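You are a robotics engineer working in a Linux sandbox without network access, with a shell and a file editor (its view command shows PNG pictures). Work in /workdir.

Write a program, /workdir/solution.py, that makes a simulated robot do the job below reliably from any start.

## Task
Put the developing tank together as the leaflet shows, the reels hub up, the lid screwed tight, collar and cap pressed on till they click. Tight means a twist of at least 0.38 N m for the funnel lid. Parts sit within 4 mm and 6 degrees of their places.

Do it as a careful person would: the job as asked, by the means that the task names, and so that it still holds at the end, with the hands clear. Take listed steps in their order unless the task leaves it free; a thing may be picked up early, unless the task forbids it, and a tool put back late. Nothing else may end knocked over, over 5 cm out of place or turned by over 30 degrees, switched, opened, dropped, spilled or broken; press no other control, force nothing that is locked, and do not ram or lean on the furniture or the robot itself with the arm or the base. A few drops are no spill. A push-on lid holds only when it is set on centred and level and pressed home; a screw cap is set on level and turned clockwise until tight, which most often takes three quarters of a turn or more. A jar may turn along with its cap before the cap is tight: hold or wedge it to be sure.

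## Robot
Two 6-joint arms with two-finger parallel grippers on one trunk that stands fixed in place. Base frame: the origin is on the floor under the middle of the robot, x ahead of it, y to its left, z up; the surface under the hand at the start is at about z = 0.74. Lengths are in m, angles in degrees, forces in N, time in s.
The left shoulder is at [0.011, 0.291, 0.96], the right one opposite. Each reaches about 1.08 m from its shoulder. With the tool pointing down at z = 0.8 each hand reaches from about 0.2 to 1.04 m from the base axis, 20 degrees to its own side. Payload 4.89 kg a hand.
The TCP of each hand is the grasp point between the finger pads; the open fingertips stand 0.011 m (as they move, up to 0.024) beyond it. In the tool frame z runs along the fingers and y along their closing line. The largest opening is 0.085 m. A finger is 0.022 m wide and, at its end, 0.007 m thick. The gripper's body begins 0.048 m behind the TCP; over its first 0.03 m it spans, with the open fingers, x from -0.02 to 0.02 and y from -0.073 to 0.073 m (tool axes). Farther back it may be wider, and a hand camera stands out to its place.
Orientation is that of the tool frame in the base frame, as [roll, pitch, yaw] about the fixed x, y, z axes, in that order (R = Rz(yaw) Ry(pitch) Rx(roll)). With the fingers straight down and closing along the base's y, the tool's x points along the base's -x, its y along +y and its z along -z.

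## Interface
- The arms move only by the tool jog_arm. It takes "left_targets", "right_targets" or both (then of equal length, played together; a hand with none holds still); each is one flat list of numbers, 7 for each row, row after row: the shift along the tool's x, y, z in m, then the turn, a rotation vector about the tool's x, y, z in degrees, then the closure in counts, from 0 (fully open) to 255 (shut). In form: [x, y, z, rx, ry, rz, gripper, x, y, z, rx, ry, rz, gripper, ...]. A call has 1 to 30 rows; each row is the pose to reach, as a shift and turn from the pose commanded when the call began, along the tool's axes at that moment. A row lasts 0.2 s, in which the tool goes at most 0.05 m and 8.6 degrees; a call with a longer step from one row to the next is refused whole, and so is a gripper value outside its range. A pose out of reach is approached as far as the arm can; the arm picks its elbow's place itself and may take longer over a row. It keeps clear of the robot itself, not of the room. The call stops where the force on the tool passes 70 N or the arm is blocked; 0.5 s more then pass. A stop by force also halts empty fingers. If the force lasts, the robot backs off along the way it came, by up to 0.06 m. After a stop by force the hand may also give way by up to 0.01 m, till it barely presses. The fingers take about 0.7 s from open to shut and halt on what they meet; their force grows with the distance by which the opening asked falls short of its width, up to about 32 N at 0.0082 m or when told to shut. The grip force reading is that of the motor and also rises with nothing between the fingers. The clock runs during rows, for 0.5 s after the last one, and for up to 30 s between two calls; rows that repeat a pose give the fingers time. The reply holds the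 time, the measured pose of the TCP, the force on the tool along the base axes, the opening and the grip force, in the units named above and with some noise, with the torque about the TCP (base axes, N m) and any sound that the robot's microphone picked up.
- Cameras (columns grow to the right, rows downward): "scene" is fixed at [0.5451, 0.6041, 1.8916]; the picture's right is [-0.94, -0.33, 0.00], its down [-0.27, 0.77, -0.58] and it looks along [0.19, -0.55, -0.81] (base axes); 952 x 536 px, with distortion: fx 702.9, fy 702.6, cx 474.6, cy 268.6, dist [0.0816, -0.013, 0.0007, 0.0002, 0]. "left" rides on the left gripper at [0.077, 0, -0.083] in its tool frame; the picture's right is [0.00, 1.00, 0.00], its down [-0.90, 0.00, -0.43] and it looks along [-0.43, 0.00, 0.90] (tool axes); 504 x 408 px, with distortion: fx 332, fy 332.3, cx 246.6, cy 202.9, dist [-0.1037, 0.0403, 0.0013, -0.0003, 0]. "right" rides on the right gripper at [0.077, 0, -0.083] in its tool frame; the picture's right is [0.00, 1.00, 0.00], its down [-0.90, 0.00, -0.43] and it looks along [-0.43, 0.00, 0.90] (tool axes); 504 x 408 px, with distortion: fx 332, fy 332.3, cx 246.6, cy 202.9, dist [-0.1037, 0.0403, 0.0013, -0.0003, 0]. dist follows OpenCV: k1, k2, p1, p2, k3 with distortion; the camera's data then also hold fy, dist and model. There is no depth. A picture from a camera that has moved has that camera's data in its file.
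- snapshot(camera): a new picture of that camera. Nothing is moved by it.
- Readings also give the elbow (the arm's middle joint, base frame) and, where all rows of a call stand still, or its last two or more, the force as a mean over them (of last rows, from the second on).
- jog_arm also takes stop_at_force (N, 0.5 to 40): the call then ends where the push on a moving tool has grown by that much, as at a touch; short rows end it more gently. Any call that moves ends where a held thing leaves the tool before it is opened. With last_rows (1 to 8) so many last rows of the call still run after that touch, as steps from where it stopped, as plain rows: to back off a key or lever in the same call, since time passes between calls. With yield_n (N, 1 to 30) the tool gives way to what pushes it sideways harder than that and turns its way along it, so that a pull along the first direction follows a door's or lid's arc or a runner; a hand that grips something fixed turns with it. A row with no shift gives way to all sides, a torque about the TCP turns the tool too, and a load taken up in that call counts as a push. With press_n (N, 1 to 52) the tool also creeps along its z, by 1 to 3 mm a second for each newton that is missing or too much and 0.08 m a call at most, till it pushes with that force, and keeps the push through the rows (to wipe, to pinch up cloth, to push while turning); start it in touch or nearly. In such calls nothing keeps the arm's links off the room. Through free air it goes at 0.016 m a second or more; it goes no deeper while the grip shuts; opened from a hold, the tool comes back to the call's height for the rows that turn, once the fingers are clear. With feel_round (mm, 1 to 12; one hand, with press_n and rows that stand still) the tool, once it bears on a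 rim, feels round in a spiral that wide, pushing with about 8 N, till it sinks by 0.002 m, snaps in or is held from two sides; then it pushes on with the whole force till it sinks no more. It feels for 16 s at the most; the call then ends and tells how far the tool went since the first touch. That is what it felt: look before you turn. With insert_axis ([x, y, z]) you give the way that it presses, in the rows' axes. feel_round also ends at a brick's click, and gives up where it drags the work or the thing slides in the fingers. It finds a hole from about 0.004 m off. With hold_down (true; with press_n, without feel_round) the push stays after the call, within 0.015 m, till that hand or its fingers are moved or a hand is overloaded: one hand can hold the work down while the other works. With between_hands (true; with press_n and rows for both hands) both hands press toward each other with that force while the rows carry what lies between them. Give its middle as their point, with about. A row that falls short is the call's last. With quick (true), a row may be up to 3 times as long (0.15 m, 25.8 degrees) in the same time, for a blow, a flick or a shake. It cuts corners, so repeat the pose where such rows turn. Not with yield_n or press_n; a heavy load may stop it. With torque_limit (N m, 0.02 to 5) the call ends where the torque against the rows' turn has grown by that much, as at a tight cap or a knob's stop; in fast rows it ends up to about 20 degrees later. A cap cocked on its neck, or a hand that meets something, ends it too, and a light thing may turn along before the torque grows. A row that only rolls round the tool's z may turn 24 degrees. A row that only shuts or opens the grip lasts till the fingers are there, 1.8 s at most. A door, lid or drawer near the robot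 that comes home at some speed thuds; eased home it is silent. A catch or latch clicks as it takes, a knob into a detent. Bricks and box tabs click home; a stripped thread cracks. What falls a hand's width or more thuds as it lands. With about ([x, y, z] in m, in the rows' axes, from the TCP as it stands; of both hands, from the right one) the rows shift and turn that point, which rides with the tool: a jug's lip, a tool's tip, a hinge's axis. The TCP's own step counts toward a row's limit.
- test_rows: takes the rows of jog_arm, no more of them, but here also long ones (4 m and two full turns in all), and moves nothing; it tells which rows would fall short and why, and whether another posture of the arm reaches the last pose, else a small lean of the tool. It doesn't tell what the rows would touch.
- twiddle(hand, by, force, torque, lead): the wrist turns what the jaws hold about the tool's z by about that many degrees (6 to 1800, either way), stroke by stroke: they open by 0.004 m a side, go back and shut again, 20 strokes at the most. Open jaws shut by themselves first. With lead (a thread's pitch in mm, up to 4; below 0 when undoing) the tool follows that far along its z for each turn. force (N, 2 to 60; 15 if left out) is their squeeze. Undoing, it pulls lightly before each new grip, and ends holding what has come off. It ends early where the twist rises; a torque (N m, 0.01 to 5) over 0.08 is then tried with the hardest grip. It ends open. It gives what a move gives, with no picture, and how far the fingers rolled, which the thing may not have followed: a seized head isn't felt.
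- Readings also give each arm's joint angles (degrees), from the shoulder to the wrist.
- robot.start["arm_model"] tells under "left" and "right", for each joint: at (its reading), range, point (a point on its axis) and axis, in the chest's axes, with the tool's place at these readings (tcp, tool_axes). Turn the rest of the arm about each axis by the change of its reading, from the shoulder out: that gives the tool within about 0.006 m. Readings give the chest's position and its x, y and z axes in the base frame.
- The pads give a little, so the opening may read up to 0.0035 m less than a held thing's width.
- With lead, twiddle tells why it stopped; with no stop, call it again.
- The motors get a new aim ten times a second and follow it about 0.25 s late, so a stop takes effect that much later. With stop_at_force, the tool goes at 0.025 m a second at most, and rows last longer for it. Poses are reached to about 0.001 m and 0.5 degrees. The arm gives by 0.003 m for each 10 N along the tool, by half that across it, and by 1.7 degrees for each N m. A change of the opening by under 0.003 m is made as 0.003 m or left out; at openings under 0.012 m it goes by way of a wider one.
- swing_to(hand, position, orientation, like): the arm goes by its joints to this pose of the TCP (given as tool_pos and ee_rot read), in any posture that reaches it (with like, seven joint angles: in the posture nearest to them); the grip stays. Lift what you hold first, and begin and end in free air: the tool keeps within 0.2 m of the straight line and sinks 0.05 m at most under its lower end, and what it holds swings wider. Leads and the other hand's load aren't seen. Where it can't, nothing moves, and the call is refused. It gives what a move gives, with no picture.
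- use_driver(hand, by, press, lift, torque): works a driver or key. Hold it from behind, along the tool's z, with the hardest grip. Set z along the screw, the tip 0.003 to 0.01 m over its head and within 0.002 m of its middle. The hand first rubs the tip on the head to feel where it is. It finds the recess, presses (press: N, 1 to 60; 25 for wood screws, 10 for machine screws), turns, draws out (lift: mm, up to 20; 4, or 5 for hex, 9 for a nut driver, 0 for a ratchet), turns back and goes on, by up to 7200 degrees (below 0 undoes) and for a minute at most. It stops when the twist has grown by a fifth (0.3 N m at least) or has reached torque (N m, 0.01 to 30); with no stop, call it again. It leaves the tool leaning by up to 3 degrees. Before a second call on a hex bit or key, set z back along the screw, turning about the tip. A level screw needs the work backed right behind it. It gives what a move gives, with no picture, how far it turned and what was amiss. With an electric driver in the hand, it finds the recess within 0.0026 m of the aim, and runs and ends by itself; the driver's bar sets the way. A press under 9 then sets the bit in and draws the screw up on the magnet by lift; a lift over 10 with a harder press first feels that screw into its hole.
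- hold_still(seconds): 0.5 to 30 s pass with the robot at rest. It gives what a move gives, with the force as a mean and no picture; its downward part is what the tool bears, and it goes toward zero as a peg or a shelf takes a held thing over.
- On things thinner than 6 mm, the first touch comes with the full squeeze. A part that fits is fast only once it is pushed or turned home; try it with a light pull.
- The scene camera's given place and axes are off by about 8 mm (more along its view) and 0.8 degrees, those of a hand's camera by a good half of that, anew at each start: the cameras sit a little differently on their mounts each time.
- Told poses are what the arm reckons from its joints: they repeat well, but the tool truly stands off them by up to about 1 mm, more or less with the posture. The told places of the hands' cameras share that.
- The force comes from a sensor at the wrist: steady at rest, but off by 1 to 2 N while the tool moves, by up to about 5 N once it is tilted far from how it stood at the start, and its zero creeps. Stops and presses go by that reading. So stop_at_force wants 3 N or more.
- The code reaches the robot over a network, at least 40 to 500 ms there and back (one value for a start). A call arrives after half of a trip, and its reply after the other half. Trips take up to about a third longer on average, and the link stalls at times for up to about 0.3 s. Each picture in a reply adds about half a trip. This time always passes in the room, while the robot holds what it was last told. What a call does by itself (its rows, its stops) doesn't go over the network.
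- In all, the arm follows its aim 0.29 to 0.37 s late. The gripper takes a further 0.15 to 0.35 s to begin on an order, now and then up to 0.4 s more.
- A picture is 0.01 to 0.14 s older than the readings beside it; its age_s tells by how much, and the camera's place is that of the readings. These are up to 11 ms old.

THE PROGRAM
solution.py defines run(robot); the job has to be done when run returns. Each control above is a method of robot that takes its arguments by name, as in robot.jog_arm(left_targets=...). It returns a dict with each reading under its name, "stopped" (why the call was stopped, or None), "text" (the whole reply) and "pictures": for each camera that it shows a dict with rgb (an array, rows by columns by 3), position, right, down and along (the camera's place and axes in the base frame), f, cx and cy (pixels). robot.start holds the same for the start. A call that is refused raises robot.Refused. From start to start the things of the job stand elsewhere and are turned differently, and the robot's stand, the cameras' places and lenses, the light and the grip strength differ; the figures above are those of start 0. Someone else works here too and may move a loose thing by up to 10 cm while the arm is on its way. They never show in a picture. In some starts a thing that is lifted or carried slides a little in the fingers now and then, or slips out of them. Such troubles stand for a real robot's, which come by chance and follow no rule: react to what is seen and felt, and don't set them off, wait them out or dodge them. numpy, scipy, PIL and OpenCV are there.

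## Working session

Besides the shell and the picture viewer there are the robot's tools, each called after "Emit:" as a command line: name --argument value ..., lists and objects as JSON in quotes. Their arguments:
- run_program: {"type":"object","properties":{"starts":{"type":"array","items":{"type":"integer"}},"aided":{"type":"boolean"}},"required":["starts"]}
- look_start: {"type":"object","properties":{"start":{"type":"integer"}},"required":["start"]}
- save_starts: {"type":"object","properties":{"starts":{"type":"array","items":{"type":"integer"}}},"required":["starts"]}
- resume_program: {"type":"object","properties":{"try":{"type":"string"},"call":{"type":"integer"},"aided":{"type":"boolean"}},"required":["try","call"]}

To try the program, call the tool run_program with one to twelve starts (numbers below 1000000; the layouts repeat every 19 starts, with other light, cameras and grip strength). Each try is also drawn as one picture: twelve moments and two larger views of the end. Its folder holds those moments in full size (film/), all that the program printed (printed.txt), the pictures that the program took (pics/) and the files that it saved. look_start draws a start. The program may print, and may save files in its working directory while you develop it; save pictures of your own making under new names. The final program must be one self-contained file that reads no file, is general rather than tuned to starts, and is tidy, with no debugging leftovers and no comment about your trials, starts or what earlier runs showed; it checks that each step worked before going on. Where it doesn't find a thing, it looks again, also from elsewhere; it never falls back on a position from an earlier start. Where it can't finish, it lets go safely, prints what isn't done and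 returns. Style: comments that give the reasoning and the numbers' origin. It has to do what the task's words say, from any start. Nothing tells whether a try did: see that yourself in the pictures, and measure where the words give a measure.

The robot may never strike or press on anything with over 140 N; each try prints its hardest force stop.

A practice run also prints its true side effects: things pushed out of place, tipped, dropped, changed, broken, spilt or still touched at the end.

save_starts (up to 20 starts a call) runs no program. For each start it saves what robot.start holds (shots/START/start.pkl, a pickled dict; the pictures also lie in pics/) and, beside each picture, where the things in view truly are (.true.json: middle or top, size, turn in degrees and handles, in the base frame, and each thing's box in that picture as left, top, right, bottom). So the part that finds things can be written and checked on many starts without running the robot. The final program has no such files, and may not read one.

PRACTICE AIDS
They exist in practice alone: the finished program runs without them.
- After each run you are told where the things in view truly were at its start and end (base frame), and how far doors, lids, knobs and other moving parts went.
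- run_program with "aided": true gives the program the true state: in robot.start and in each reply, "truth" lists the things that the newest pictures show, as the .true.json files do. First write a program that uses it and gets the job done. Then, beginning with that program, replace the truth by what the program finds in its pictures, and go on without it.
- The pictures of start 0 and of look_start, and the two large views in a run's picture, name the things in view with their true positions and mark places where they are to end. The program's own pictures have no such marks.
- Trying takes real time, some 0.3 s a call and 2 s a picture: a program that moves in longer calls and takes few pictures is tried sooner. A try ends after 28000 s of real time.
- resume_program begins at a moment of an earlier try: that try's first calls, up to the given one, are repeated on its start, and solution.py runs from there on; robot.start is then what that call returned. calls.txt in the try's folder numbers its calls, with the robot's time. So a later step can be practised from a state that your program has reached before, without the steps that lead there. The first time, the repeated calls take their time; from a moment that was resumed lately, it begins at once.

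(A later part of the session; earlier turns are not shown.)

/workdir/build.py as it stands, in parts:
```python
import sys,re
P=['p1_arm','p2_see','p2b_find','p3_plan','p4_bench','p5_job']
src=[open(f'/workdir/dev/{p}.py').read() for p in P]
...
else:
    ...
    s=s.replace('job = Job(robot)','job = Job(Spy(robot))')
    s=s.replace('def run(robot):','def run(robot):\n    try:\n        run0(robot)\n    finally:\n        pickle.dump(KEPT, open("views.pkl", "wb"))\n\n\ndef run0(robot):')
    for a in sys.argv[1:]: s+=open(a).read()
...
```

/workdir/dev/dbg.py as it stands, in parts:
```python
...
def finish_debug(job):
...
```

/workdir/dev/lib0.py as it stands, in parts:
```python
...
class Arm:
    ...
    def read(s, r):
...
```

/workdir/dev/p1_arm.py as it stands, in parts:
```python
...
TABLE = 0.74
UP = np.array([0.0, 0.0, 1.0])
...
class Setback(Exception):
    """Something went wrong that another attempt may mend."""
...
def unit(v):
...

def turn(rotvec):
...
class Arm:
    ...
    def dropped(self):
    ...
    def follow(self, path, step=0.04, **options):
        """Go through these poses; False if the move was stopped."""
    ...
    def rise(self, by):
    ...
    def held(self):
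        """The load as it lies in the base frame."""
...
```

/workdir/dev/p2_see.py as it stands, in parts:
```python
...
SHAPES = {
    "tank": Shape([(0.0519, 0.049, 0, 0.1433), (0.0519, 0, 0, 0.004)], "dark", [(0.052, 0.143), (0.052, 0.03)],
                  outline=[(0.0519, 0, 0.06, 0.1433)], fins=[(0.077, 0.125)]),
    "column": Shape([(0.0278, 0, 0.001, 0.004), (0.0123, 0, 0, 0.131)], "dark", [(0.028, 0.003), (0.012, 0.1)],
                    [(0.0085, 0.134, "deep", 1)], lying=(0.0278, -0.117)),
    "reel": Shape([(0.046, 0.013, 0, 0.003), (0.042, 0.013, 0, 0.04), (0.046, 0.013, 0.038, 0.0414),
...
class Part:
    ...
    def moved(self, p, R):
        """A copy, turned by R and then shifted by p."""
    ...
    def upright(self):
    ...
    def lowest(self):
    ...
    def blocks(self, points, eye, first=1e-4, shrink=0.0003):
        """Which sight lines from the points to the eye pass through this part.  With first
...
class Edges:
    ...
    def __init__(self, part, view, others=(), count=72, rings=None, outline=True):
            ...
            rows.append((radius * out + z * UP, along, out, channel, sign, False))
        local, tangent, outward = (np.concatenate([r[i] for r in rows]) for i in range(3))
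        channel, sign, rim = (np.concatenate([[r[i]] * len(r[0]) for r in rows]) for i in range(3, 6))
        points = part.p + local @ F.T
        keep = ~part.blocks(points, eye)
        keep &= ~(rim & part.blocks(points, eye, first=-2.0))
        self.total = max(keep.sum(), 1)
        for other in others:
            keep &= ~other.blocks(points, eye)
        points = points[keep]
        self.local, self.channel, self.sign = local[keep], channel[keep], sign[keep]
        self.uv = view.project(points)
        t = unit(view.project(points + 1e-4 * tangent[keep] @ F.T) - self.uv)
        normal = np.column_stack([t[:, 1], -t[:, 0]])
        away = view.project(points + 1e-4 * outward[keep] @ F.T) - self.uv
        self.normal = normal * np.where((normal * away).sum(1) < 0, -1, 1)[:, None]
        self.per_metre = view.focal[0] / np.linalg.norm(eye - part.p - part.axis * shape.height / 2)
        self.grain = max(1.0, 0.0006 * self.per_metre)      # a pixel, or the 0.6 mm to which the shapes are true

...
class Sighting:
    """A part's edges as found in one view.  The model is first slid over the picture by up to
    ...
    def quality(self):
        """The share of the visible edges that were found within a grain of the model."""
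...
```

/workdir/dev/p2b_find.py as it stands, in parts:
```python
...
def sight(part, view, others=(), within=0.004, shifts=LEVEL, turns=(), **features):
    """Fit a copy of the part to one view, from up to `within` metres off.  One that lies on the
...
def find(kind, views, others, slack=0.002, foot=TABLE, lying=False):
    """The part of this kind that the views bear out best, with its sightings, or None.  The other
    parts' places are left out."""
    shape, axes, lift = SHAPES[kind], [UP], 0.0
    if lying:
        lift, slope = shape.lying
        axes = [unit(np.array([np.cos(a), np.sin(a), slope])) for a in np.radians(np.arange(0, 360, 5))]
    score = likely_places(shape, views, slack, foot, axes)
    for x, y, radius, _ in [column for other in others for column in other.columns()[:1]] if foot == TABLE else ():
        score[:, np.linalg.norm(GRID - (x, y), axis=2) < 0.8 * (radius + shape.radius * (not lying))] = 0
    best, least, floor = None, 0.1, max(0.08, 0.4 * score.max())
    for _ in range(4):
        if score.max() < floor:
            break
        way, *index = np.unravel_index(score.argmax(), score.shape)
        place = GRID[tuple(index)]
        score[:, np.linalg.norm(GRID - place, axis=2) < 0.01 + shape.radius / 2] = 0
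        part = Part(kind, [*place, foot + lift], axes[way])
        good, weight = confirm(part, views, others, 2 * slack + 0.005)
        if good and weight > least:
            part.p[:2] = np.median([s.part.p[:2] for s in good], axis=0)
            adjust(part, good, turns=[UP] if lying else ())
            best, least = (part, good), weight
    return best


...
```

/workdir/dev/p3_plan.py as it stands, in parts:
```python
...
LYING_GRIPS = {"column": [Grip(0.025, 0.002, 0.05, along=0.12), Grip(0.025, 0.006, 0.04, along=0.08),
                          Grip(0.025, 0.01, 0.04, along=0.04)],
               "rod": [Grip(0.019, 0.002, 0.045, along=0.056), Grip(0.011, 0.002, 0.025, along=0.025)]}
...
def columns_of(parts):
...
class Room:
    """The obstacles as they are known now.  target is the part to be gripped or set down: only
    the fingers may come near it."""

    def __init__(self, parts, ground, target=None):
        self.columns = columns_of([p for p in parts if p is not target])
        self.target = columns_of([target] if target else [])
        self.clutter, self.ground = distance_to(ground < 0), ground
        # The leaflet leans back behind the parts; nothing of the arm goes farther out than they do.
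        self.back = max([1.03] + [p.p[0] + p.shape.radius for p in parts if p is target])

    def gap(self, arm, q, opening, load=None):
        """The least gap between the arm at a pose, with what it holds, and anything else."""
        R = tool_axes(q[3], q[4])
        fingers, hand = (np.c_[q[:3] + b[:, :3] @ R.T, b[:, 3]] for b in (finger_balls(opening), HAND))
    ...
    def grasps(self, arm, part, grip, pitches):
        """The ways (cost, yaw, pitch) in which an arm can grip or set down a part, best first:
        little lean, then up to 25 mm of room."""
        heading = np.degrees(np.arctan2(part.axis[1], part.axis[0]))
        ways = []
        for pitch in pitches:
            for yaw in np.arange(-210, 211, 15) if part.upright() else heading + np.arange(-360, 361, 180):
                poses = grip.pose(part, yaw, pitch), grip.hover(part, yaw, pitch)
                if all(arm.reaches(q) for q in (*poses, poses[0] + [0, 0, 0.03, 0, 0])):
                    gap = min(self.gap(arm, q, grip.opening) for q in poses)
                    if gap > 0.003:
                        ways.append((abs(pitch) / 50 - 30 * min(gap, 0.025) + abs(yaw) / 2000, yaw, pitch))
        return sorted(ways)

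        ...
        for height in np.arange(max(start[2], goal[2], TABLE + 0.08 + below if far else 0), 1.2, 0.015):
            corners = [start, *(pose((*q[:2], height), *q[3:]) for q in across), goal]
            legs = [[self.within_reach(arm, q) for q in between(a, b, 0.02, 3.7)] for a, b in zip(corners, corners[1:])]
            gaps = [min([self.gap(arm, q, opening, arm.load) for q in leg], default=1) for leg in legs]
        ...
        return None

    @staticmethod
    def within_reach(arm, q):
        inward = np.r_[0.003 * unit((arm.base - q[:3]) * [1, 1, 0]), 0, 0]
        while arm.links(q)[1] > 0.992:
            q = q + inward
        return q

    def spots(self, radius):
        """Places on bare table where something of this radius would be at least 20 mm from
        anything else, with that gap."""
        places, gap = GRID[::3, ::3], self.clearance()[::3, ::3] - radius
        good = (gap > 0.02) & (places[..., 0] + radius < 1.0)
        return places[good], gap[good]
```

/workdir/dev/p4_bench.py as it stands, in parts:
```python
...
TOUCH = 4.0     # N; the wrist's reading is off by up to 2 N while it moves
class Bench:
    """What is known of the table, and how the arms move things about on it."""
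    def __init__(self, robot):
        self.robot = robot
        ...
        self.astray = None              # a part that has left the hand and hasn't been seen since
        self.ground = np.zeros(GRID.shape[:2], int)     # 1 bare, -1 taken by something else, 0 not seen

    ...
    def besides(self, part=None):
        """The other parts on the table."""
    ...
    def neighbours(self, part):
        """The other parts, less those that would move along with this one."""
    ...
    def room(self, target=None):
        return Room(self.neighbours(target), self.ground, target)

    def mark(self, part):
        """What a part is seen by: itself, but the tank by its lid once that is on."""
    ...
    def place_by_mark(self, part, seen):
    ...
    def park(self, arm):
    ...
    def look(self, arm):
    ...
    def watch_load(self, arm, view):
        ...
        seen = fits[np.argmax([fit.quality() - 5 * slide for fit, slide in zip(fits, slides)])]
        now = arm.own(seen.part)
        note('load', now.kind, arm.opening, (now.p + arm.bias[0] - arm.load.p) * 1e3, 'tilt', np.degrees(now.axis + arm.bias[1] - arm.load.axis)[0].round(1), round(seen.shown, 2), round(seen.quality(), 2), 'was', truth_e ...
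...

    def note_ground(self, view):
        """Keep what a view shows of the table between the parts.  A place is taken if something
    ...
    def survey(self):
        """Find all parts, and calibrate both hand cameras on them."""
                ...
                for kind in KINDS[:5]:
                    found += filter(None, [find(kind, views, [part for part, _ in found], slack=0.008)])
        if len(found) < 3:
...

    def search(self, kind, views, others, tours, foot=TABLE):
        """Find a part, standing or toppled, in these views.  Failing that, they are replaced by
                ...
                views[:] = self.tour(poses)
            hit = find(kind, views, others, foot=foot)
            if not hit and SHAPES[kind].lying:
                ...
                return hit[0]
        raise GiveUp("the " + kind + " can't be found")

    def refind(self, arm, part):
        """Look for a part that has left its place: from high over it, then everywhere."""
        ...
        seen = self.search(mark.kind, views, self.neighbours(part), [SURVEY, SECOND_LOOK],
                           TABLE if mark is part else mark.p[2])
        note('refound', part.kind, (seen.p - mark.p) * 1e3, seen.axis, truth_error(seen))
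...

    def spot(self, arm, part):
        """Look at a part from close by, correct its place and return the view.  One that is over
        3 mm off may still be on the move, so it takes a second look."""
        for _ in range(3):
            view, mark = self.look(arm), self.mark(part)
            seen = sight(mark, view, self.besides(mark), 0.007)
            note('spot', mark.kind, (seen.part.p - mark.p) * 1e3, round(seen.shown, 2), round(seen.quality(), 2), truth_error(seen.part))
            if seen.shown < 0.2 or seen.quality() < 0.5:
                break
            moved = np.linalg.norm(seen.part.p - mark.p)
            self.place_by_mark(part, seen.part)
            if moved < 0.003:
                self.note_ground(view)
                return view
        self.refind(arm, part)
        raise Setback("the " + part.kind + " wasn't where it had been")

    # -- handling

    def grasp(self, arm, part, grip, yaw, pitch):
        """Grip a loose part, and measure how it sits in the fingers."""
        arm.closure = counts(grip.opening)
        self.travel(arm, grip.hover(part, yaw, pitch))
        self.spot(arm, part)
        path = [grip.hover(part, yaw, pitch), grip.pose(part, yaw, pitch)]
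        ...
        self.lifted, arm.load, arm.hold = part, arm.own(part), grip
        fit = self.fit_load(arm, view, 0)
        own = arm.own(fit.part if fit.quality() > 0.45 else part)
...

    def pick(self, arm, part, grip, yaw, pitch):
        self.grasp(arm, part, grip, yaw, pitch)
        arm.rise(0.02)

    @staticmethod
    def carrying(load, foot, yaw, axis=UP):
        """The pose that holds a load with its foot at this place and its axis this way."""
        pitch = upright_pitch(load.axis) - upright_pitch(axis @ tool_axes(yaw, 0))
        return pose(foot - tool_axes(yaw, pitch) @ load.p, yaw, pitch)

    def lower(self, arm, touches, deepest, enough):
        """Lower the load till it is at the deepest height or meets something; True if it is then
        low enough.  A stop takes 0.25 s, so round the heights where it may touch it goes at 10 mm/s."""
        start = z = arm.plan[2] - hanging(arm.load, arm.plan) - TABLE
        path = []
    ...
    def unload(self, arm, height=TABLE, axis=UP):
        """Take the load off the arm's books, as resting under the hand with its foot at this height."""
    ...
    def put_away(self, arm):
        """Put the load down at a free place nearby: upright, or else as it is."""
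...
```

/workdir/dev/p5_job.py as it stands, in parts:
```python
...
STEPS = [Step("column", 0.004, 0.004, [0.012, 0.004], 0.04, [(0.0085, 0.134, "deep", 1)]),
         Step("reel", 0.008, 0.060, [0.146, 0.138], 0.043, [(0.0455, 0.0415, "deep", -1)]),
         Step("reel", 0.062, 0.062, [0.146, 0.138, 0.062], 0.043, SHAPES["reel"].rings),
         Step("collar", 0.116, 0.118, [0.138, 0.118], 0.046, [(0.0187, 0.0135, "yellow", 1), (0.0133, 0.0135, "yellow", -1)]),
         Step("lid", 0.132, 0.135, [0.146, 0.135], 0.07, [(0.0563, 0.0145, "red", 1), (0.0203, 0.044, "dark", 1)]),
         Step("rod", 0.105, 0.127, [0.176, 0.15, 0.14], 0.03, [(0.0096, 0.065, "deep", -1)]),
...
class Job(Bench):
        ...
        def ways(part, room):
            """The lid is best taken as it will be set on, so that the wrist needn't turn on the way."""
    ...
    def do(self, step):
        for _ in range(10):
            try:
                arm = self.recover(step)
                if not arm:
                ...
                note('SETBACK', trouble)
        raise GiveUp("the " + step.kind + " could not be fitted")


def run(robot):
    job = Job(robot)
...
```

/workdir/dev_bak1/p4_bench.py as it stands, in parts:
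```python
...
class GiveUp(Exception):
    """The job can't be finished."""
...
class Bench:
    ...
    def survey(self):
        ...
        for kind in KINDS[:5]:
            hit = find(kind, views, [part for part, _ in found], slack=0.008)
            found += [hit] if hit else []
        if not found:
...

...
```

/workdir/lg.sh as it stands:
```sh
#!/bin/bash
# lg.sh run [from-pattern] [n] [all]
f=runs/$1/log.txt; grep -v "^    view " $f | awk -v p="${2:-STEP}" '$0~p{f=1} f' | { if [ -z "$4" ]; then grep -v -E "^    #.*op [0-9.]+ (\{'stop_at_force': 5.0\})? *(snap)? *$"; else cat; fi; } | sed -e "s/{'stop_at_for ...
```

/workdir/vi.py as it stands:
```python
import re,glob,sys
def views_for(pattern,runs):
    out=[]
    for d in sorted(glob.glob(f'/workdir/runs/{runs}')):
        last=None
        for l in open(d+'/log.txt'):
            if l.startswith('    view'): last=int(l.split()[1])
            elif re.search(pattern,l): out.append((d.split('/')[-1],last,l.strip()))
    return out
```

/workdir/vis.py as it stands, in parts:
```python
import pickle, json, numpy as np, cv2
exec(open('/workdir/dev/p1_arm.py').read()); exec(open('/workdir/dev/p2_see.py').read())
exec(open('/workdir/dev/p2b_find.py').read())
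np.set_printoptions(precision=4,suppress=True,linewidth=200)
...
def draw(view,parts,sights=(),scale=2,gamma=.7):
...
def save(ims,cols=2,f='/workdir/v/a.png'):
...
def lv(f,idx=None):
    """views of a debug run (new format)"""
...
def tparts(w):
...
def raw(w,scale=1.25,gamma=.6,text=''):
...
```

```bash
cd /workdir && grep -E "^spot rod" runs/021_start1/log.txt | head -3; ./lg.sh 021_start3 "relay rod right -117" 150 | grep -v -E "^ now|^load" | cut -c1-150 | grep -v "op 0.085" | head -90
```

```text
spot rod [ 3.27 -7.66  0.  ] 0.98 0.19 ERR [ 3.7  -7.86  0.25] tilt 0
spot rod [ 2.99 -7.35  0.  ] 1.0 0.13 ERR [ 3.46 -7.63  0.25] tilt 0
spot rod [ 2.67 -7.56  0.  ] 1.0 0.19 ERR [ 3.13 -7.74  0.25] tilt 0
relay rod right -117.32959457250458 -45 40 [ 0.74 -0.23 0.74] [0. 0. 1.]
spot rod [-1.09 0.69 0. ] 1.0 0.77 ERR [-1.34 -0.35 -0.62] tilt 85
gripped rod 0.0187 [1.77 1.04 0. ] 0.61 0.61 ERR [-0.98 1.43 -0.62] tilt 86
 MOVED tank [0.911, -0.145, 0.794] tilt 88 from [0.796, -0.115, 0.813]
 MOVED rod [0.749, -0.227, 0.799] tilt 15 from [0.76, -0.192, 0.749]
 MOVED lid [0.967, -0.086, 0.797] tilt 88 from [0.796, -0.115, 0.894]
 #360 r 0.7248 -0.2332 0.8114 15.2 39.8 F [ 2.8 -2. -1.2] T [0.33 0.13 0.35] op 0.0187 saf4.0 row 6 (right hand): touch 
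lowered rod -0.001 0.005 [ 2.8 -2. -1.2]
 MOVED rod [0.728, -0.235, 0.749] tilt 85 from [0.76, -0.192, 0.749]
spot rod [ 2.02 -7.46 0. ] 1.0 0.21 ERR [14.01 -0.81 24.25] tilt 85
refound rod [19.38 3.63 5.4 ] [-0.94 -0.33 0.09] ERR [ 0.15 -0.77 -0.62] tilt 85
SETBACK the rod wasn't where it had been
relay rod left -160.52326196226565 -45 40 [ 0.76 -0.24 0.74] [0. 0. 1.]
spot rod [-0.79 0.05 0. ] 1.0 0.83 ERR [-0.62 -0.76 -0.62] tilt 85
gripped rod 0.0187 [0.35 0.43 0. ] 0.63 0.71 ERR [-0.13 -0.69 0.38] tilt 85
 #379 l 0.7493 -0.2433 0.8130 14.8 39.9 F [-2.4 1. 1.3] T [-0.14 -0.2 -0.16] op 0.0187 saf4.0 row 6 (left hand): touch 
lowered rod 0.0018 0.005 [-2.4 1. 1.3]
 MOVED rod [0.764, -0.241, 0.773] tilt 0 from [0.764, -0.24, 0.798]
spot rod [ 0.64 -0.89 0. ] 1.0 0.71 ERR [ 0.51 -0.33 0.25] tilt 0
gripped rod 0.0187 [ 0.66 -0.32 0. ] 0.57 0.91 ERR [ 0.5 -0.26 0.25] tilt 0
spot lid [0. 0. 0.] 1.0 0.0 ERR [-170.68 -28.19 97.85] tilt 88
 MOVED rod [0.938, -0.39, 1.013] tilt 24 from [0.848, -0.191, 0.987]
 #409 r 0.9175 -0.3958 1.0691 -150.0 -24.9 F [ 2.5 -1.1 -1.3] T [0.25 0.29 0.19] op 0.0 row 1 (right hand): the held thing left the tool thud
SETBACK the rod slipped out of the fingers
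 #410 r 0.9176 -0.3961 1.0891 -150.0 -24.9 F [ 1.6 -1.7 -1.5] T [0.28 0.16 0.18] op 0.0 thud
 MOVED rod [0.885, -0.423, 0.749] tilt 85 from [0.764, -0.241, 0.773]
refound rod [-68.53 -46.59 0. ] [0. 0. 1.] ERR [-6.1 -1.52 24.25] tilt 85
 #414 r 0.8788 -0.4241 0.8653 0.0 -0.0 F [ 0.8 -1. -0.2] T [0.16 0.12 0.01] op 0.0452 thud
spot rod [-0.74 4.49 0. ] 1.0 0.24 ERR [-6.83 2.97 24.25] tilt 85
 #416 r 0.8787 -0.4248 1.0593 0.0 -0.0 F [ 0.5 -0.4 -0.4] T [0.04 0.06 0.01] op 0.0452 thud
refound rod [34.31 17.69 5.4 ] [-0.86 -0.5 0.09] ERR [-0.42 -0.48 -0.62] tilt 85
SETBACK the rod wasn't where it had been
relay rod right 30.181681202146905 45 -40 [ 0.91 -0.41 0.74] [0. 0. 1.]
 #418 r 0.8173 -0.4614 0.8084 30.3 45.1 F [ 1.5 -1.4 -1.3] T [0.28 0.11 0.28] op 0.0452 thud
spot rod [0.46 0.11 0. ] 1.0 0.75 ERR [-0.08 -0.16 -0.62] tilt 85
 #420 r 0.8530 -0.4409 0.7680 30.2 45.0 F [ 2.8 -0.7 -1.3] T [0.22 0.22 0.29] op 0.0452 saf5.0 thud
 #421 r 0.8530 -0.4410 0.7680 30.2 45.0 F [ 2.9 -0.6 -1.3] T [0.21 0.24 0.29] op 0.0187 thud
gripped rod 0.0187 [-1.76 -0.27 0. ] 0.46 0.81 ERR [-1.58 -0.87 -0.62] tilt 85
 #423 r 0.8534 -0.4418 0.7876 30.2 45.0 F [ 2.3 -1.6 -2.6] T [0.37 0.09 0.35] op 0.0187 thud
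 #424 r 0.9083 -0.3910 0.8345 90.0 -40.0 F [-0.8 -0.3 0.7] T [ 0.06 -0.08 0.11] op 0.0187 thud
 MOVED rod [0.908, -0.418, 0.796] tilt 18 from [0.885, -0.423, 0.749]
 #426 r 0.9084 -0.3912 0.8345 90.0 -39.9 F [-0.7 -0.1 0.8] T [ 0.04 -0.1 0.1 ] op 0.0187 thud
 #427 r 0.9088 -0.3917 0.8105 89.9 -39.7 F [-0.7 -0.3 1.6] T [ 0. -0.08 0.1 ] op 0.0187 saf4.0 row 6 (right hand): touch thud
lowered rod 0.0016 0.005 [-0.7 -0.3 1.6]
 #428 r 0.9088 -0.3917 0.8105 89.9 -39.7 F [-0.7 -0.3 0.7] T [ 0.04 -0.07 0.1 ] op 0.0452 thud
 #429 r 0.9080 -0.3613 0.8470 90.0 -39.7 F [ 0.3 -0.1 0.2] T [-0.03 0.03 -0.03] op 0.0452 thud
 #430 r 0.9081 -0.4080 0.8655 -0.1 -0.1 F [ 0.8 -0.4 -0.1] T [ 0.06 0.11 -0.02] op 0.0452 thud
 MOVED rod [0.908, -0.406, 0.749] tilt 85 from [0.885, -0.423, 0.749]
spot rod [-3.11 8.4 0. ] 1.0 0.19 ERR [-2.4 6.48 24.25] tilt 85
 #432 r 0.9024 -0.4076 1.0599 -0.2 -0.1 F [ 0. -1. 0.2] T [0.14 0.02 0.01] op 0.0452 thud
 #434 r 0.5507 -0.5506 1.1003 -0.2 -0.0 F [-0.1 -0.6 -0.2] T [0.07 0.03 0.01] op 0.0452 thud
 #446 r 0.6798 -0.4206 1.0999 0.4 -0.1 F [ 1. -0.5 -0.2] T [ 0.08 0.14 -0.02] op 0.0452 thud
 #448 r 0.9199 -0.4001 1.0703 -149.7 -24.9 F [ 2.1 -1.1 -1.4] T [0.2 0.2 0.17] op 0.0452 thud
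 #450 r 0.8801 -0.1007 1.0697 -135.0 -24.9 F [ 1.5 -1.2 -0.7] T [0.23 0.19 0.14] op 0.0452 thud
 #452 r 0.6808 -0.1193 1.0994 0.1 -0.0 F [ 0.9 -0.9 0.1] T [0.16 0.13 0.02] op 0.0452 thud
 #454 r 0.7998 -0.2492 1.0000 90.0 0.0 F [ 0.7 -1.2 0.2] T [0.17 0.1 0.01] op 0.0452 thud
refound rod [ 0.45 -29.15 5.4 ] [-0.04 1. 0.09] ERR [-0.18 2.01 -0.62] tilt 85
SETBACK the rod wasn't where it had been
relay rod right 92.31569345305434 -30 55 [ 0.91 -0.43 0.74] [0. 0. 1.]
 #456 r 0.9057 -0.3437 0.8189 92.1 -29.8 F [-0.1 -0.3 0.4] T [ 0.02 -0.04 0.04] op 0.0452 thud
spot rod [ 0.71 -1.36 0. ] 1.0 0.72 ERR [ 0.77 0.66 -0.62] tilt 85
 #458 r 0.9077 -0.3735 0.7691 92.1 -29.7 F [ 0.5 -0.1 1.2] T [ 0.05 0.07 -0.03] op 0.0452 saf5.0 thud
 #459 r 0.9078 -0.3736 0.7695 92.1 -29.9 F [ 0. -0.2 0.9] T [-0.07 -0.02 0.05] op 0.0187 thud
gripped rod 0.0187 [-0.39 0.77 0. ] 0.61 0.55 ERR [0.85 1.45 0.38] tilt 85
 #461 r 0.9075 -0.3735 0.7887 92.6 -30.1 F [-0.3 -0.2 0.3] T [ 0.02 -0.05 0.03] op 0.0187 thud
 #462 r 0.9092 -0.4498 0.8314 90.0 54.7 F [ 1.4 -1.9 -0.3] T [0.29 0.17 0.21] op 0.0187 thud
 #464 r 0.9090 -0.4496 0.8310 90.0 54.7 F [ 1.8 -1.7 0.2] T [0.21 0.19 0.25] op 0.0187 thud
 #465 r 0.9084 -0.4504 0.8076 90.1 55.1 F [ 1.5 -2.4 0.9] T [0.3 0.16 0.23] op 0.0187 saf4.0 row 5 (right hand): touch thud
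lowered rod 0.0026 0.005 [ 1.5 -2.4 0.9]
 #466 r 0.9084 -0.4504 0.8076 90.0 55.1 F [ 1.5 -2.6 0.1] T [0.31 0.17 0.24] op 0.0456 thud
 #467 r 0.9085 -0.4900 0.8352 89.9 55.1 F [ 1.5 -2. -0.4] T [0.32 0.16 0.21] op 0.0456 thud
 #468 r 0.9072 -0.4316 0.8647 0.0 -0.2 F [ 0.8 -0.4 0.5] T [0.08 0.13 0.01] op 0.0456 thud
 MOVED rod [0.907, -0.432, 0.773] tilt 0 from [0.909, -0.432, 0.796]
spot rod [-0.47 -0.96 0. ] 1.0 0.72 ERR [ 0.23 -0.94 0.25] tilt 0
 #470 r 0.9078 -0.4331 0.8161 0.1 -0.2 F [ 0.7 -0.8 0.3] T [0.1 0.11 0.02] op 0.0456 saf5.0 thud
 #471 r 0.9078 -0.4329 0.8162 0.1 -0.0 F [ 0.7 -0.5 -0.5] T [0.07 0.1 0.01] op 0.0187 thud
gripped rod 0.0187 [ 0.89 -0.46 0. ] 0.57 0.77 ERR [ 1.12 -0.49 0.25] tilt 1
 #473 r 0.9062 -0.4325 0.8354 0.1 -0.1 F [ 1. -1.1 -0.6] T [ 0.17 0.14 -0.01] op 0.0187 thud
 #474 r 0.7775 -0.2054 1.0344 -37.1 -0.1 F [ 0.8 -1.3 0.1] T [0.18 0.09 0.01] op 0.0187 thud
spot lid [0. 0. 0.] 1.0 0.0 ERR [-170.68 -28.19 97.85] tilt 88
 #476 r 0.7955 -0.1139 1.0605 -37.0 0.1 F [0.1 0.2 0.3] T [0. 0.01 0.01] op 0.0187 thud
 #478 r 0.5494 -0.5501 1.0997 -0.2 0.0 F [ 1.1 -0.4 0.1] T [0.06 0.2 0.01] op 0.0187 thud
 #490 r 0.6795 -0.4208 1.0997 -0.2 0.0 F [ 0.7 -0.4 -0.8] T [0.06 0.1 0.01] op 0.0187 thud
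 #492 r 0.9197 -0.3991 1.0703 -149.8 -25.2 F [ 2.1 -1. -1. ] T [0.21 0.25 0.17] op 0.0187 thud
 MOVED rod [0.936, -0.39, 1.031] tilt 25 from [0.938, -0.39, 1.013]
 #494 r 0.8796 -0.0999 1.0703 -134.9 -25.0 F [ 2. -1.4 -0.9] T [0.26 0.26 0.18] op 0.0187 thud
 MOVED rod [0.893, -0.087, 1.031] tilt 25 from [0.796, -0.113, 1.017]
 #496 r 0.6797 -0.1198 1.0996 0.3 -0.1 F [ 0.8 -0.4 0.3] T [0.06 0.14 0. ] op 0.0187 thud
 #498 r 0.7991 -0.2501 1.0010 89.8 -0.1 F [ 0.8 -0.6 0. ] T [0.07 0.12 0.01] op 0.0187 thud
 #500 r 0.5494 -0.5500 1.1003 -0.2 0.1 F [ 0.9 -0.6 0.4] T [0.09 0.15 0. ] op 0.0187 thud
```

View /workdir/runs/021_start3/film.png

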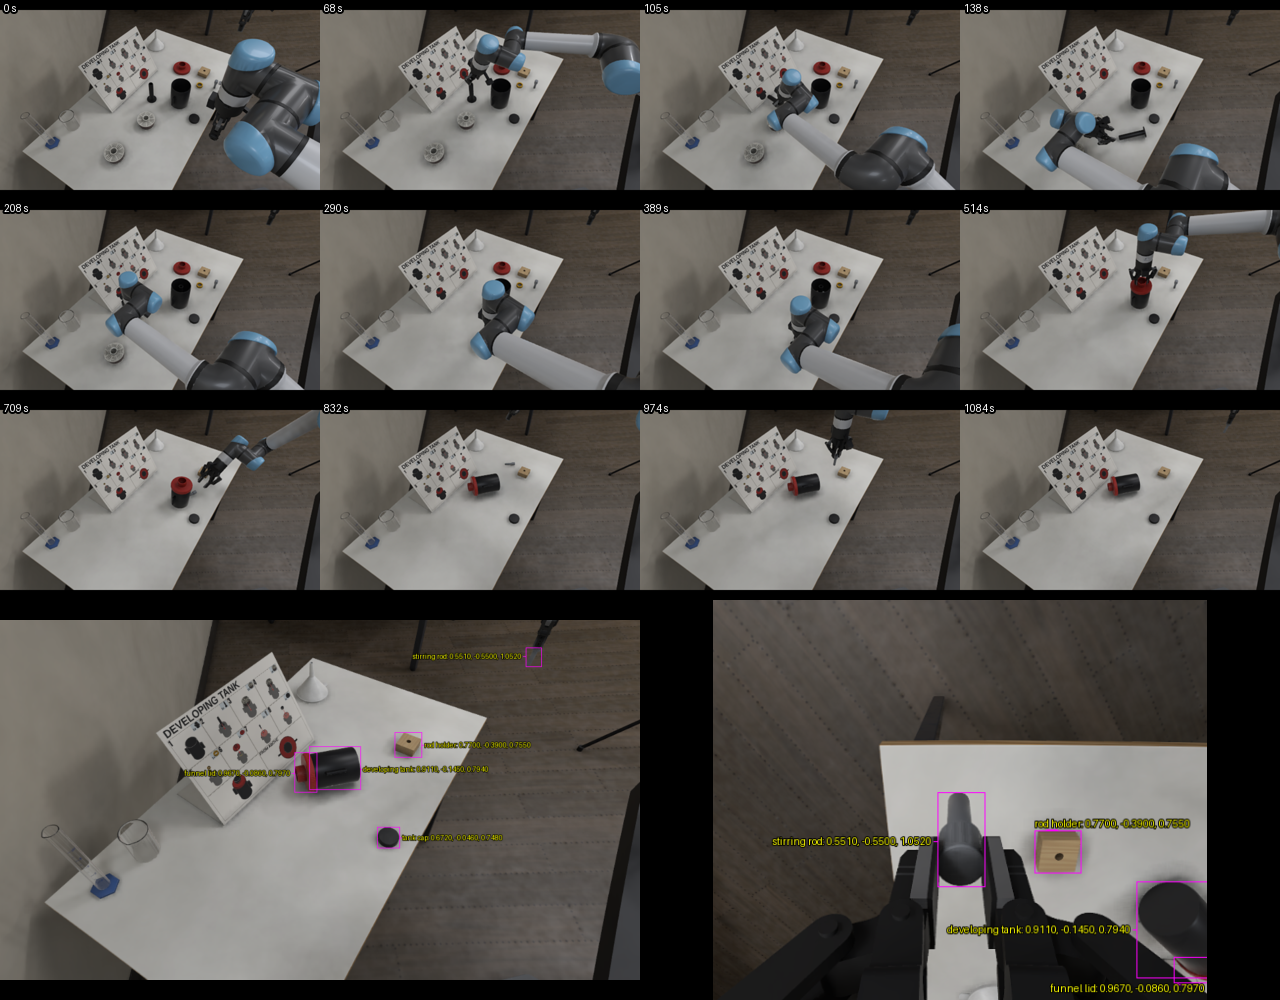

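```bash
cd /workdir && grep -A14 "relay rod right -117" runs/021_start3/log.txt | sed -e 's/  */ /g' | cut -c1-130; grep -B1 "^spot rod" runs/021_start1/log.txt | head -2; grep -B1 "^spot lid" runs/021_start3/log.txt | head -5
```

```text
relay rod right -117.32959457250458 -45 40 [ 0.74 -0.23 0.74] [0. 0. 1.]
 #351 r 0.7235 -0.2620 0.8083 -117.2 -45.1 F [ 2.3 -1.6 -1. ] T [0.35 0.24 0.36] op 0.0452 
 view 103 #352
spot rod [-1.09 0.69 0. ] 1.0 0.77 ERR [-1.34 -0.35 -0.62] tilt 85
 #353 r 0.7416 -0.2247 0.7678 -117.3 -45.0 F [ 2.2 -1.5 -0.9] T [0.32 0.24 0.33] op 0.0452 {'stop_at_force': 5.0} 
 #354 r 0.7416 -0.2248 0.7679 -117.3 -45.0 F [ 2.1 -2. -1. ] T [0.36 0.25 0.35] op 0.0187 
 view 104 #355
gripped rod 0.0187 [1.77 1.04 0. ] 0.61 0.61 ERR [-0.98 1.43 -0.62] tilt 86
 #356 r 0.7420 -0.2250 0.7875 -117.3 -44.8 F [ 3.1 -1.8 -1.1] T [0.35 0.32 0.42] op 0.0187 
 #357 r 0.7251 -0.2327 0.8383 14.8 39.9 F [ 2.3 -1.1 -1.2] T [0.19 0.23 0.26] op 0.0187 
 MOVED tank [0.911, -0.145, 0.794] tilt 88 from [0.796, -0.115, 0.813]
 MOVED rod [0.749, -0.227, 0.799] tilt 15 from [0.76, -0.192, 0.749]
 MOVED lid [0.967, -0.086, 0.797] tilt 88 from [0.796, -0.115, 0.894]
 view 105 #358
load rod 0.0187 [ 0.72 -0. 2.44] tilt 0.0 0.63 0.21 was ERR [-8.36 -1.78 -0.69] tilt 15
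    view 16 #52
spot rod [ 3.27 -7.66  0.  ] 0.98 0.19 ERR [ 3.7  -7.86  0.25] tilt 0
    view 66 #240
spot lid [0.32 0.89 0.  ] 1.0 0.97 ERR [0.89 1.44 0.85] tilt 0
--
    view 69 #256
spot lid [-0.5   0.78  0.  ] 1.0 0.98 ERR [-0.16  1.25  0.85] tilt 0
```

```bash
cd /workdir && cat > t15.py <<'E'
exec(open('vis.py').read().split("if __name__")[0])
A=lv('021_start3',[66,102,103,104,105]); B=lv('021_start1',[16])
save([raw(A[i],1,text=str(i)) for i in (66,102,103,104,105)]+[raw(B[16],1,text='s1')],3)
E
python3 t15.py
```

```text
(no output)
```

View /workdir/v/a.png

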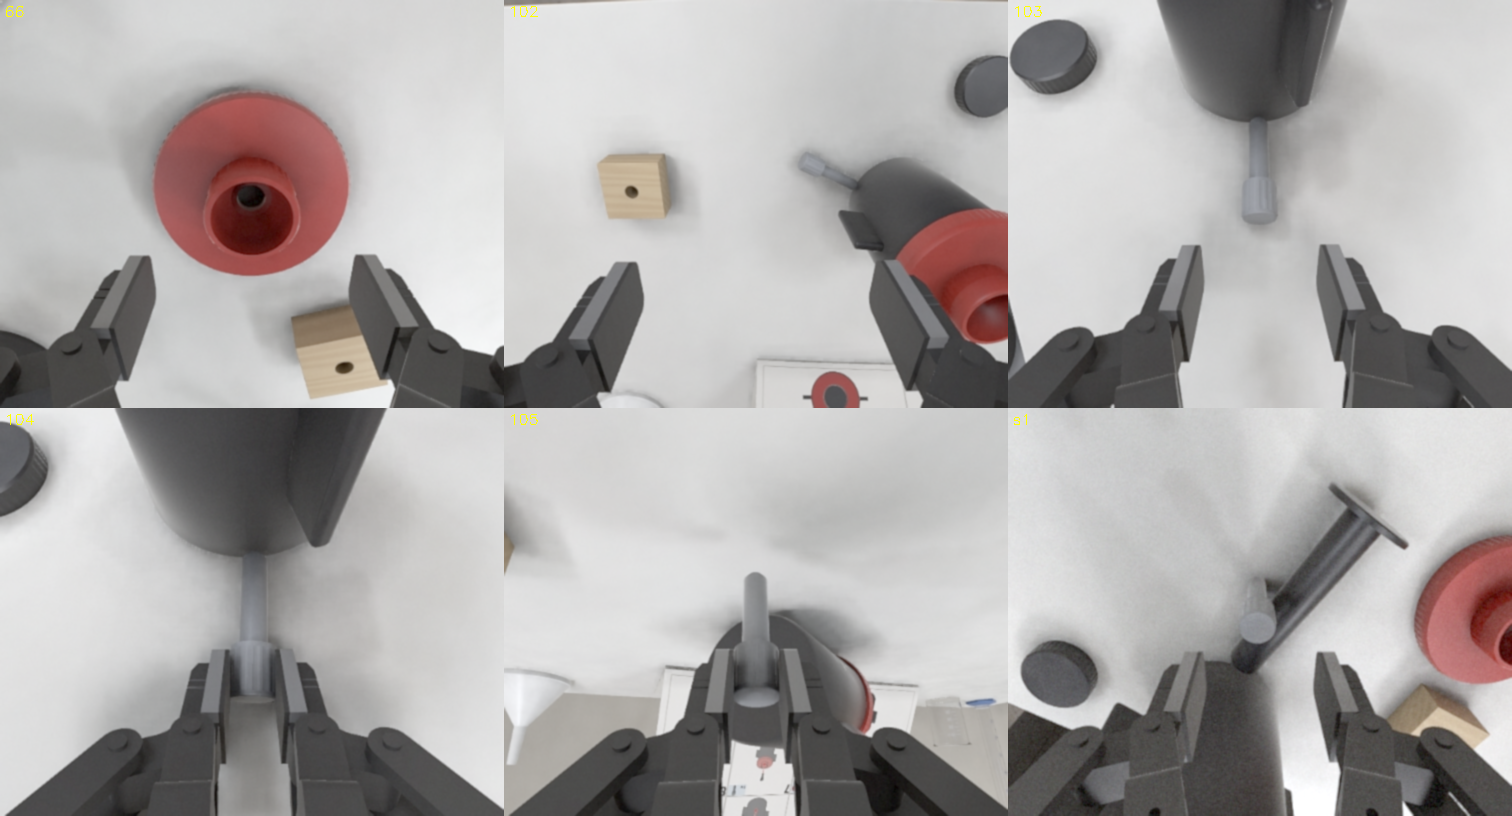

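```bash
cd /workdir && cat > ed.py <<'E'
def sub(f,a,b,n=1):
    f='/workdir/dev/'+dict(p1='p1_arm',p2='p2_see',p2b='p2b_find',p3='p3_plan',p4='p4_bench',p5='p5_job').get(f,f)+'.py'
    s=open(f).read(); assert s.count(a)>=1,(f,a); open(f,'w').write(s.replace(a,b,n))
def cut(f,a,b,new):
    """replace from the start of a up to the start of b"""
    f='/workdir/dev/'+dict(p1='p1_arm',p2='p2_see',p2b='p2b_find',p3='p3_plan',p4='p4_bench',p5='p5_job').get(f,f)+'.py'
    s=open(f).read(); i=s.index(a); j=s.index(b,i) if b else len(s); open(f,'w').write(s[:i]+new+s[j:])
E
python3 - <<'E'
from ed import *
sub('p2','''            keep &= ~other.blocks(points, eye)
''','''            keep &= ~other.blocks(points, eye)
            if other.shape.colour == "dark" and shape.colour in ("dark", "grey"):
                keep &= ~(rim & other.blocks(points, eye, first=-2.0))      # no contrast against it
''')
sub('p2b','''    """The part of this kind that the views bear out best, with its sightings, or None.  The other
    parts' places are left out."""''','''    """The part of this kind that the views bear out best, with its sightings and their weight, or
    None.  The other parts' places are left out."""''')
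sub('p2b','best, least = (part, good), weight','best, least = (part, good, weight), weight')
sub('p4','''found += filter(None, [find(kind, views, [part for part, _ in found], slack=0.008)])''','''hit = find(kind, views, [part for part, _ in found], slack=0.008)
                    found += [hit[:2]] if hit else []''')
sub('p4','''    def search(self, kind, views, others, tours, foot=TABLE):''','''    def search(self, kind, views, others, tours, foot=TABLE, fallen=False):''')
cut('p4','''            hit = find(kind, views, others, foot=foot)''','''        raise GiveUp("the " + kind + " can't''','''            hits = [find(kind, views, others, foot=foot)]
            if SHAPES[kind].lying and (fallen or not hits[0]):
                hits.append(find(kind, views, others, lying=True))
            if any(hits):
                return max(filter(None, hits), key=lambda hit: hit[2])[0]
''')
sub('p4','''TABLE if mark is part else mark.p[2])''','''TABLE if mark is part else mark.p[2], fallen=True)''')
cut('p4','''    @staticmethod
    def fit_load''','''        now = arm.own(seen.part)''','''    @staticmethod
    def fit_load(arm, view, slide=0.0, pivot=0):
        """The load's sighting, from a start that much lower and so many degrees round the fingertips.
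        Between flat pads it can sink, and turn about their closing line; the rod shows too little of
        itself to tell a slight turn."""
        tips, R = arm.p + 0.015 * arm.R[:, 2], turn(np.radians(pivot) * arm.R[:, 1])
        trial = arm.held().moved(tips - R @ tips - slide * UP, R)
        return sight(trial, view, (), 0.001, [UP], [arm.R[:, 1]] if pivot or trial.kind != "rod" else [])

    def watch_load(self, arm, view):
        """Follow the load if it has slid in the fingers; one that was lifted by its end may swing far.
        The fit is compared with one made while the part still stood on the table, so that the
        model's own errors drop out."""
        starts = [(slide, 0) for slide in np.arange(0, 0.021, 0.002)]
        if arm.hold.along:
            starts = [(slide, pivot) for slide in (0, 0.004) for pivot in range(-35, 36, 5)]
        fits = [self.fit_load(arm, view, *start) for start in starts]
        seen = fits[np.argmax([fit.quality() - 5 * slide - 0.1 * bool(pivot) for fit, (slide, pivot) in zip(fits, starts)])]
''')
sub('p4','self.fit_load(arm, view, 0)','self.fit_load(arm, view)')
cut('p4','''    def pick(self''','''    @staticmethod
    def carrying''','''    def pick(self, arm, part, grip, yaw, pitch):
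        """Grip a part and lift it.  One that has come to rest against another is first drawn 6 mm
        clear of it: on its way up it would catch under a fin, a flange or the lid."""
        self.grasp(arm, part, grip, yaw, pitch)
        own, others = columns_of([part]), self.room().columns
        if len(others) and part.lowest() < TABLE + 0.01:
            apart = own[:, None, :2] - others[:, :2]
            gaps = np.linalg.norm(apart, axis=2) - own[:, 2:3] - others[:, 2]
            away = max(0.006 - gaps.min(), 0) * unit(apart.reshape(-1, 2)[gaps.argmin()])
            if away.any():
                arm.follow([Room.within_reach(arm, arm.plan + [*away, 0.004, 0, 0])], stop_at_force=2 * TOUCH)
        arm.rise(0.02)

''')
sub('p4','''        return Room(self.neighbours(target), self.ground, target)
''','''        return Room(self.neighbours(target), self.ground, target, self.whim)
''')
sub('p4','''        self.ground = np.zeros(''','''        self.whim = None                # after repeated setbacks, a random generator that varies the grasps
        self.ground = np.zeros(''')
sub('p3','''    the fingers may come near it."""

    def __init__(self, parts, ground, target=None):
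''','''    the fingers may come near it."""

    def __init__(self, parts, ground, target=None, whim=None):
        self.whim = whim
''')
sub('p3','''                        ways.append((abs(pitch) / 50 - 30 * min(gap, 0.025) + abs(yaw) / 2000, yaw, pitch))
''','''                        cost = abs(pitch) / 50 - 30 * min(gap, 0.025) + abs(yaw) / 2000
                        ways.append((cost + (self.whim.uniform(0, 0.5) if self.whim else 0), yaw, pitch))
''')
sub('p5','''        for _ in range(10):
            try:
                arm = self.recover''','''        for attempt in range(16):
            self.whim = np.random.default_rng(attempt) if attempt > 1 else None
            try:
                arm = self.recover''')
cut('p5','def run(robot)',None,'''    def leave(self):
        """Put down what a hand still holds, and draw both arms back."""
        for arm in self.arms:
            for _ in range(3):
                try:
                    if arm.dropped():
                        self.unload(arm)
                    if arm.load:
                        self.put_away(arm)
                    self.park(arm)
                except (GiveUp, Setback, self.robot.Refused) as trouble:
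                    print("While drawing back:", trouble)


def run(robot):
    job = Job(robot)
    try:
        job.survey()
        for step in STEPS:
            note('STEP', step.kind)
            job.do(step)
        print("The tank is put together.")
    except (GiveUp, Setback, robot.Refused) as trouble:
        print("Stopped, because " + str(trouble) + ". Not fitted:", ", ".join(step.kind for step in STEPS[len(job.fitted):]))
    job.leave()
    finish_debug(job)
''')
sub('p5','''fitted")


    def leave''','''fitted")

    def leave''')
E
python3 build.py dev/sab.py
cat > t16.py <<'E'
exec(open('vis.py').read().split("if __name__")[0]); exec(open('vi.py').read())
def note(*a): print(*a)
def truth_error(p): return ''
exec(open('dev/p3_plan.py').read()); exec(open('dev/p4_bench.py').read())
np.set_printoptions(precision=2)
class A(Arm):
    def __init__(s,w): s.p,s.R,s.opening=w.tool_p,w.tool_R,w.opening; s.load=s.own(w.load); s.bias=(np.zeros(3),np.zeros(3)); s.hold=LYING_GRIPS[w.load.kind][0]
for run,i,l in views_for('^load (rod|column)',sys.argv[1]):
    w=lv(run,[i])[i]
    if abs(w.tool_R[2,2])>.9: continue
    a=A(w); t=[t for t in w.truth if t['name'].split()[-1]==w.load.kind]
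    Bench.__new__(Bench).watch_load(a,w); h=a.held()
    print('    ',run,i,'est tilt',np.degrees(np.arccos(min(h.axis[2],1))).round(1),'true',t and t[0]['tilt'],t and (h.p+h.axis*(h.shape.height+.002)/2-t[0]['centre'])*1e3)
E
python3 t16.py '021_*' | grep -v "^   now"; python3 t9.py 021_start1 16:rod
```

```text
1537 lines
load column 0.0245 [-0.08  0.    0.47] tilt 0.1 0.62 0.63 was 
     021_start3 21 est tilt 0.4 true 0 [-0.38  0.58  0.3 ]
load rod 0.0187 [-16.14  -0.    10.92] tilt 15.7 0.63 0.35 was 
     021_start3 105 est tilt 1.5 true 15 [-8.36 -1.78 -0.69]
load rod 0.0187 [-0.06 -0.   -0.07] tilt 0.0 0.61 0.75 was 
     021_start3 110 est tilt 1.2 true 1 [0.36 0.17 0.88]
load rod 0.0187 [-1.33 -0.02  5.65] tilt -1.1 0.5 0.88 was 
     021_start3 127 est tilt 2.2 true 18 [ 0.66  8.73 -3.19]
load rod 0.0187 [0.18 0.   0.13] tilt -0.0 0.61 0.45 was 
     021_start3 142 est tilt 0.6 true 1 [0.26 0.31 2.58]
16 rod [ 2.2165 -1.1395  0.    ] 0.66 0.37 0.22
     (np.float64(0.0054), np.float64(0.001)) 7 -0.32 0.42
     (np.float64(0.0096), np.float64(0.045)) 12 -0.04 0.4
     (np.float64(0.0096), np.float64(0.0645)) 8 -1.8 0.26
```

```bash
cd /workdir && cat > t15.py <<'E'
exec(open('vis.py').read().split("if __name__")[0])
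A=lv('021_start3',[110,125,126,127,142]); B=lv('021_start1',[16]); ims=[]
for w,p in [(A[i],A[i].load) for i in (110,127,142)]+[(A[126],A[127].load.moved(-A[127].tool_R.T@A[127].tool_p,A[127].tool_R.T).moved(A[126].tool_p,A[126].tool_R)),(B[16],[q for q in tparts(B[16]) if q.kind=='rod'][0])]:
    s=Sighting(p,w); ims.append(draw(w,[p],[s],scale=3)[330:1000,560:960])
    g=np.clip((w.channels['grey']+7.5)/7.5*255,0,255).astype(np.uint8)
    if w in (A[142],B[16],A[127]): ims.append(cv2.cvtColor(cv2.resize(g,None,fx=3,fy=3)[330:1000,560:960],cv2.COLOR_GRAY2RGB))
save([cv2.resize(i,None,fx=.75,fy=.75) for i in ims],4)
E
python3 t15.py
```

```text
(no output)
```

View /workdir/v/a.png

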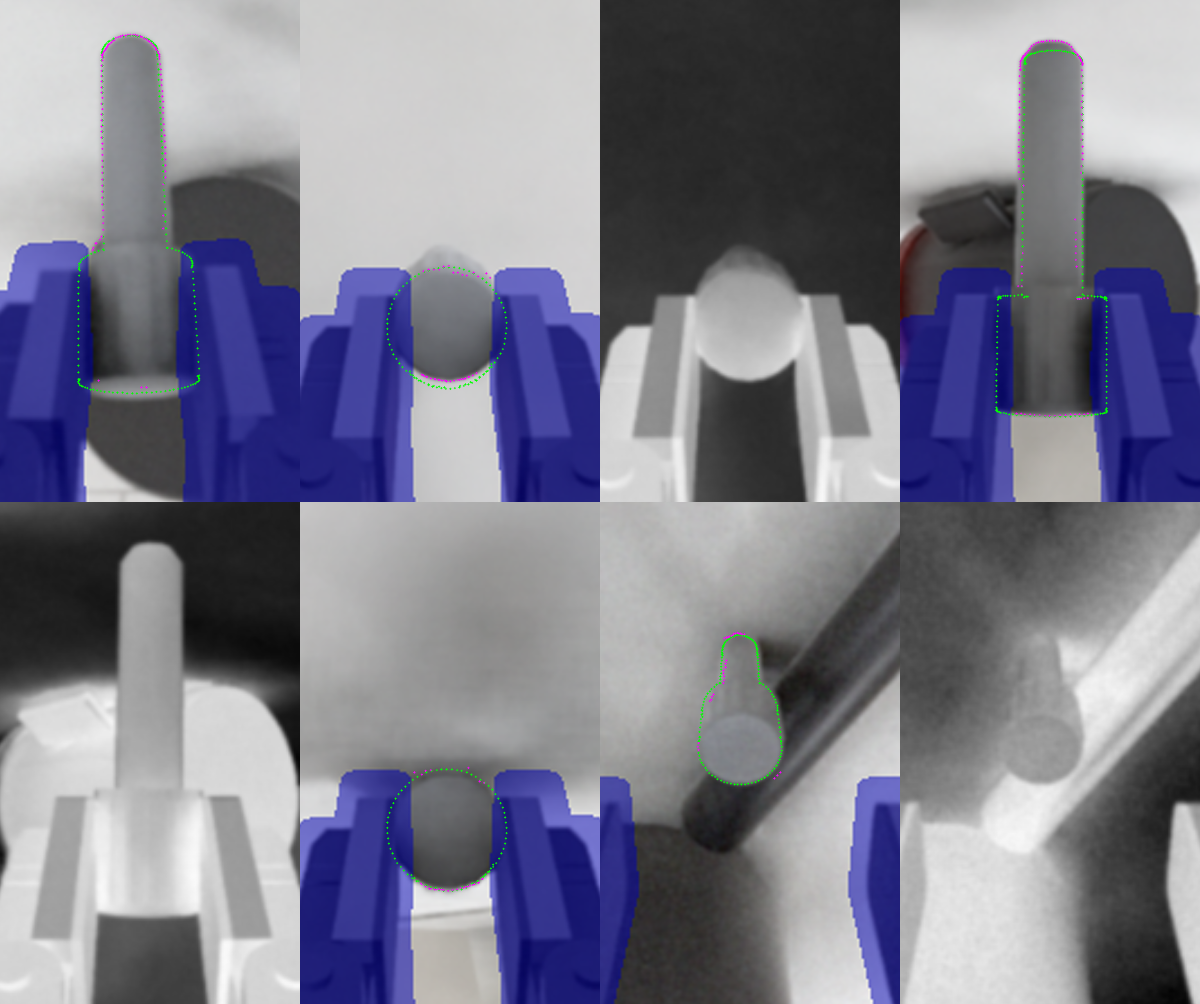

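```bash
cd /workdir && python3 - <<'E'
from ed import *
sub('p3','''                        ways.append((cost + (self''','''                        cost += 0.3 * (pitch > 0 and not part.upright())    # the camera would see it end on
                        ways.append((cost + (self''')
sub('p4','''    @staticmethod
    def fit_load(arm, view, slide=0.0, pivot=0):''','''    def fit_load(self, arm, view, slide=0.0, pivot=0):''')
sub('p4','''        return sight(trial, view, (), 0.001, [UP], [arm.R[:, 1]] if pivot or trial.kind != "rod" else [])''',
'''        return sight(trial, view, self.loose, 0.001, [UP], [arm.R[:, 1]] if pivot or trial.kind != "rod" else [])''')
cut('p4','''    def spot(self''','''    # -- handling''','''    def spot(self, arm, part):
        """Look at a part from close by, correct its place and return the view.  One that is over
        3 mm off may still be on the move, so it takes a second look.  One that doesn't show is looked
        for; if that finds it unmoved, it only shows badly from here, and next time that is let pass."""
        vouched, self.vouched = self.vouched is part, None
        for _ in range(3):
            view, mark = self.look(arm), self.mark(part)
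            seen = sight(mark, view, self.besides(mark), 0.007)
            note('spot', mark.kind, (seen.part.p - mark.p) * 1e3, round(seen.shown, 2), round(seen.quality(), 2), truth_error(seen.part))
            if seen.shown < 0.2 or seen.quality() < 0.5:
                break
            moved = np.linalg.norm(seen.part.p - mark.p)
            self.place_by_mark(part, seen.part)
            if moved < 0.003:
                self.note_ground(view)
                return view
        if vouched:
            return view
        before = part.p
        self.refind(arm, part)
        self.vouched = part if np.linalg.norm(part.p - before) < 0.002 else None
        raise Setback("the " + part.kind + " wasn't seen where it had been")

''')
sub('p4','''        self.whim = None ''','''        self.vouched = None             # a part that was missed from close by, but then found unmoved
        self.whim = None ''')
E
python3 build.py dev/sab.py
```

```text
1544 lines
```

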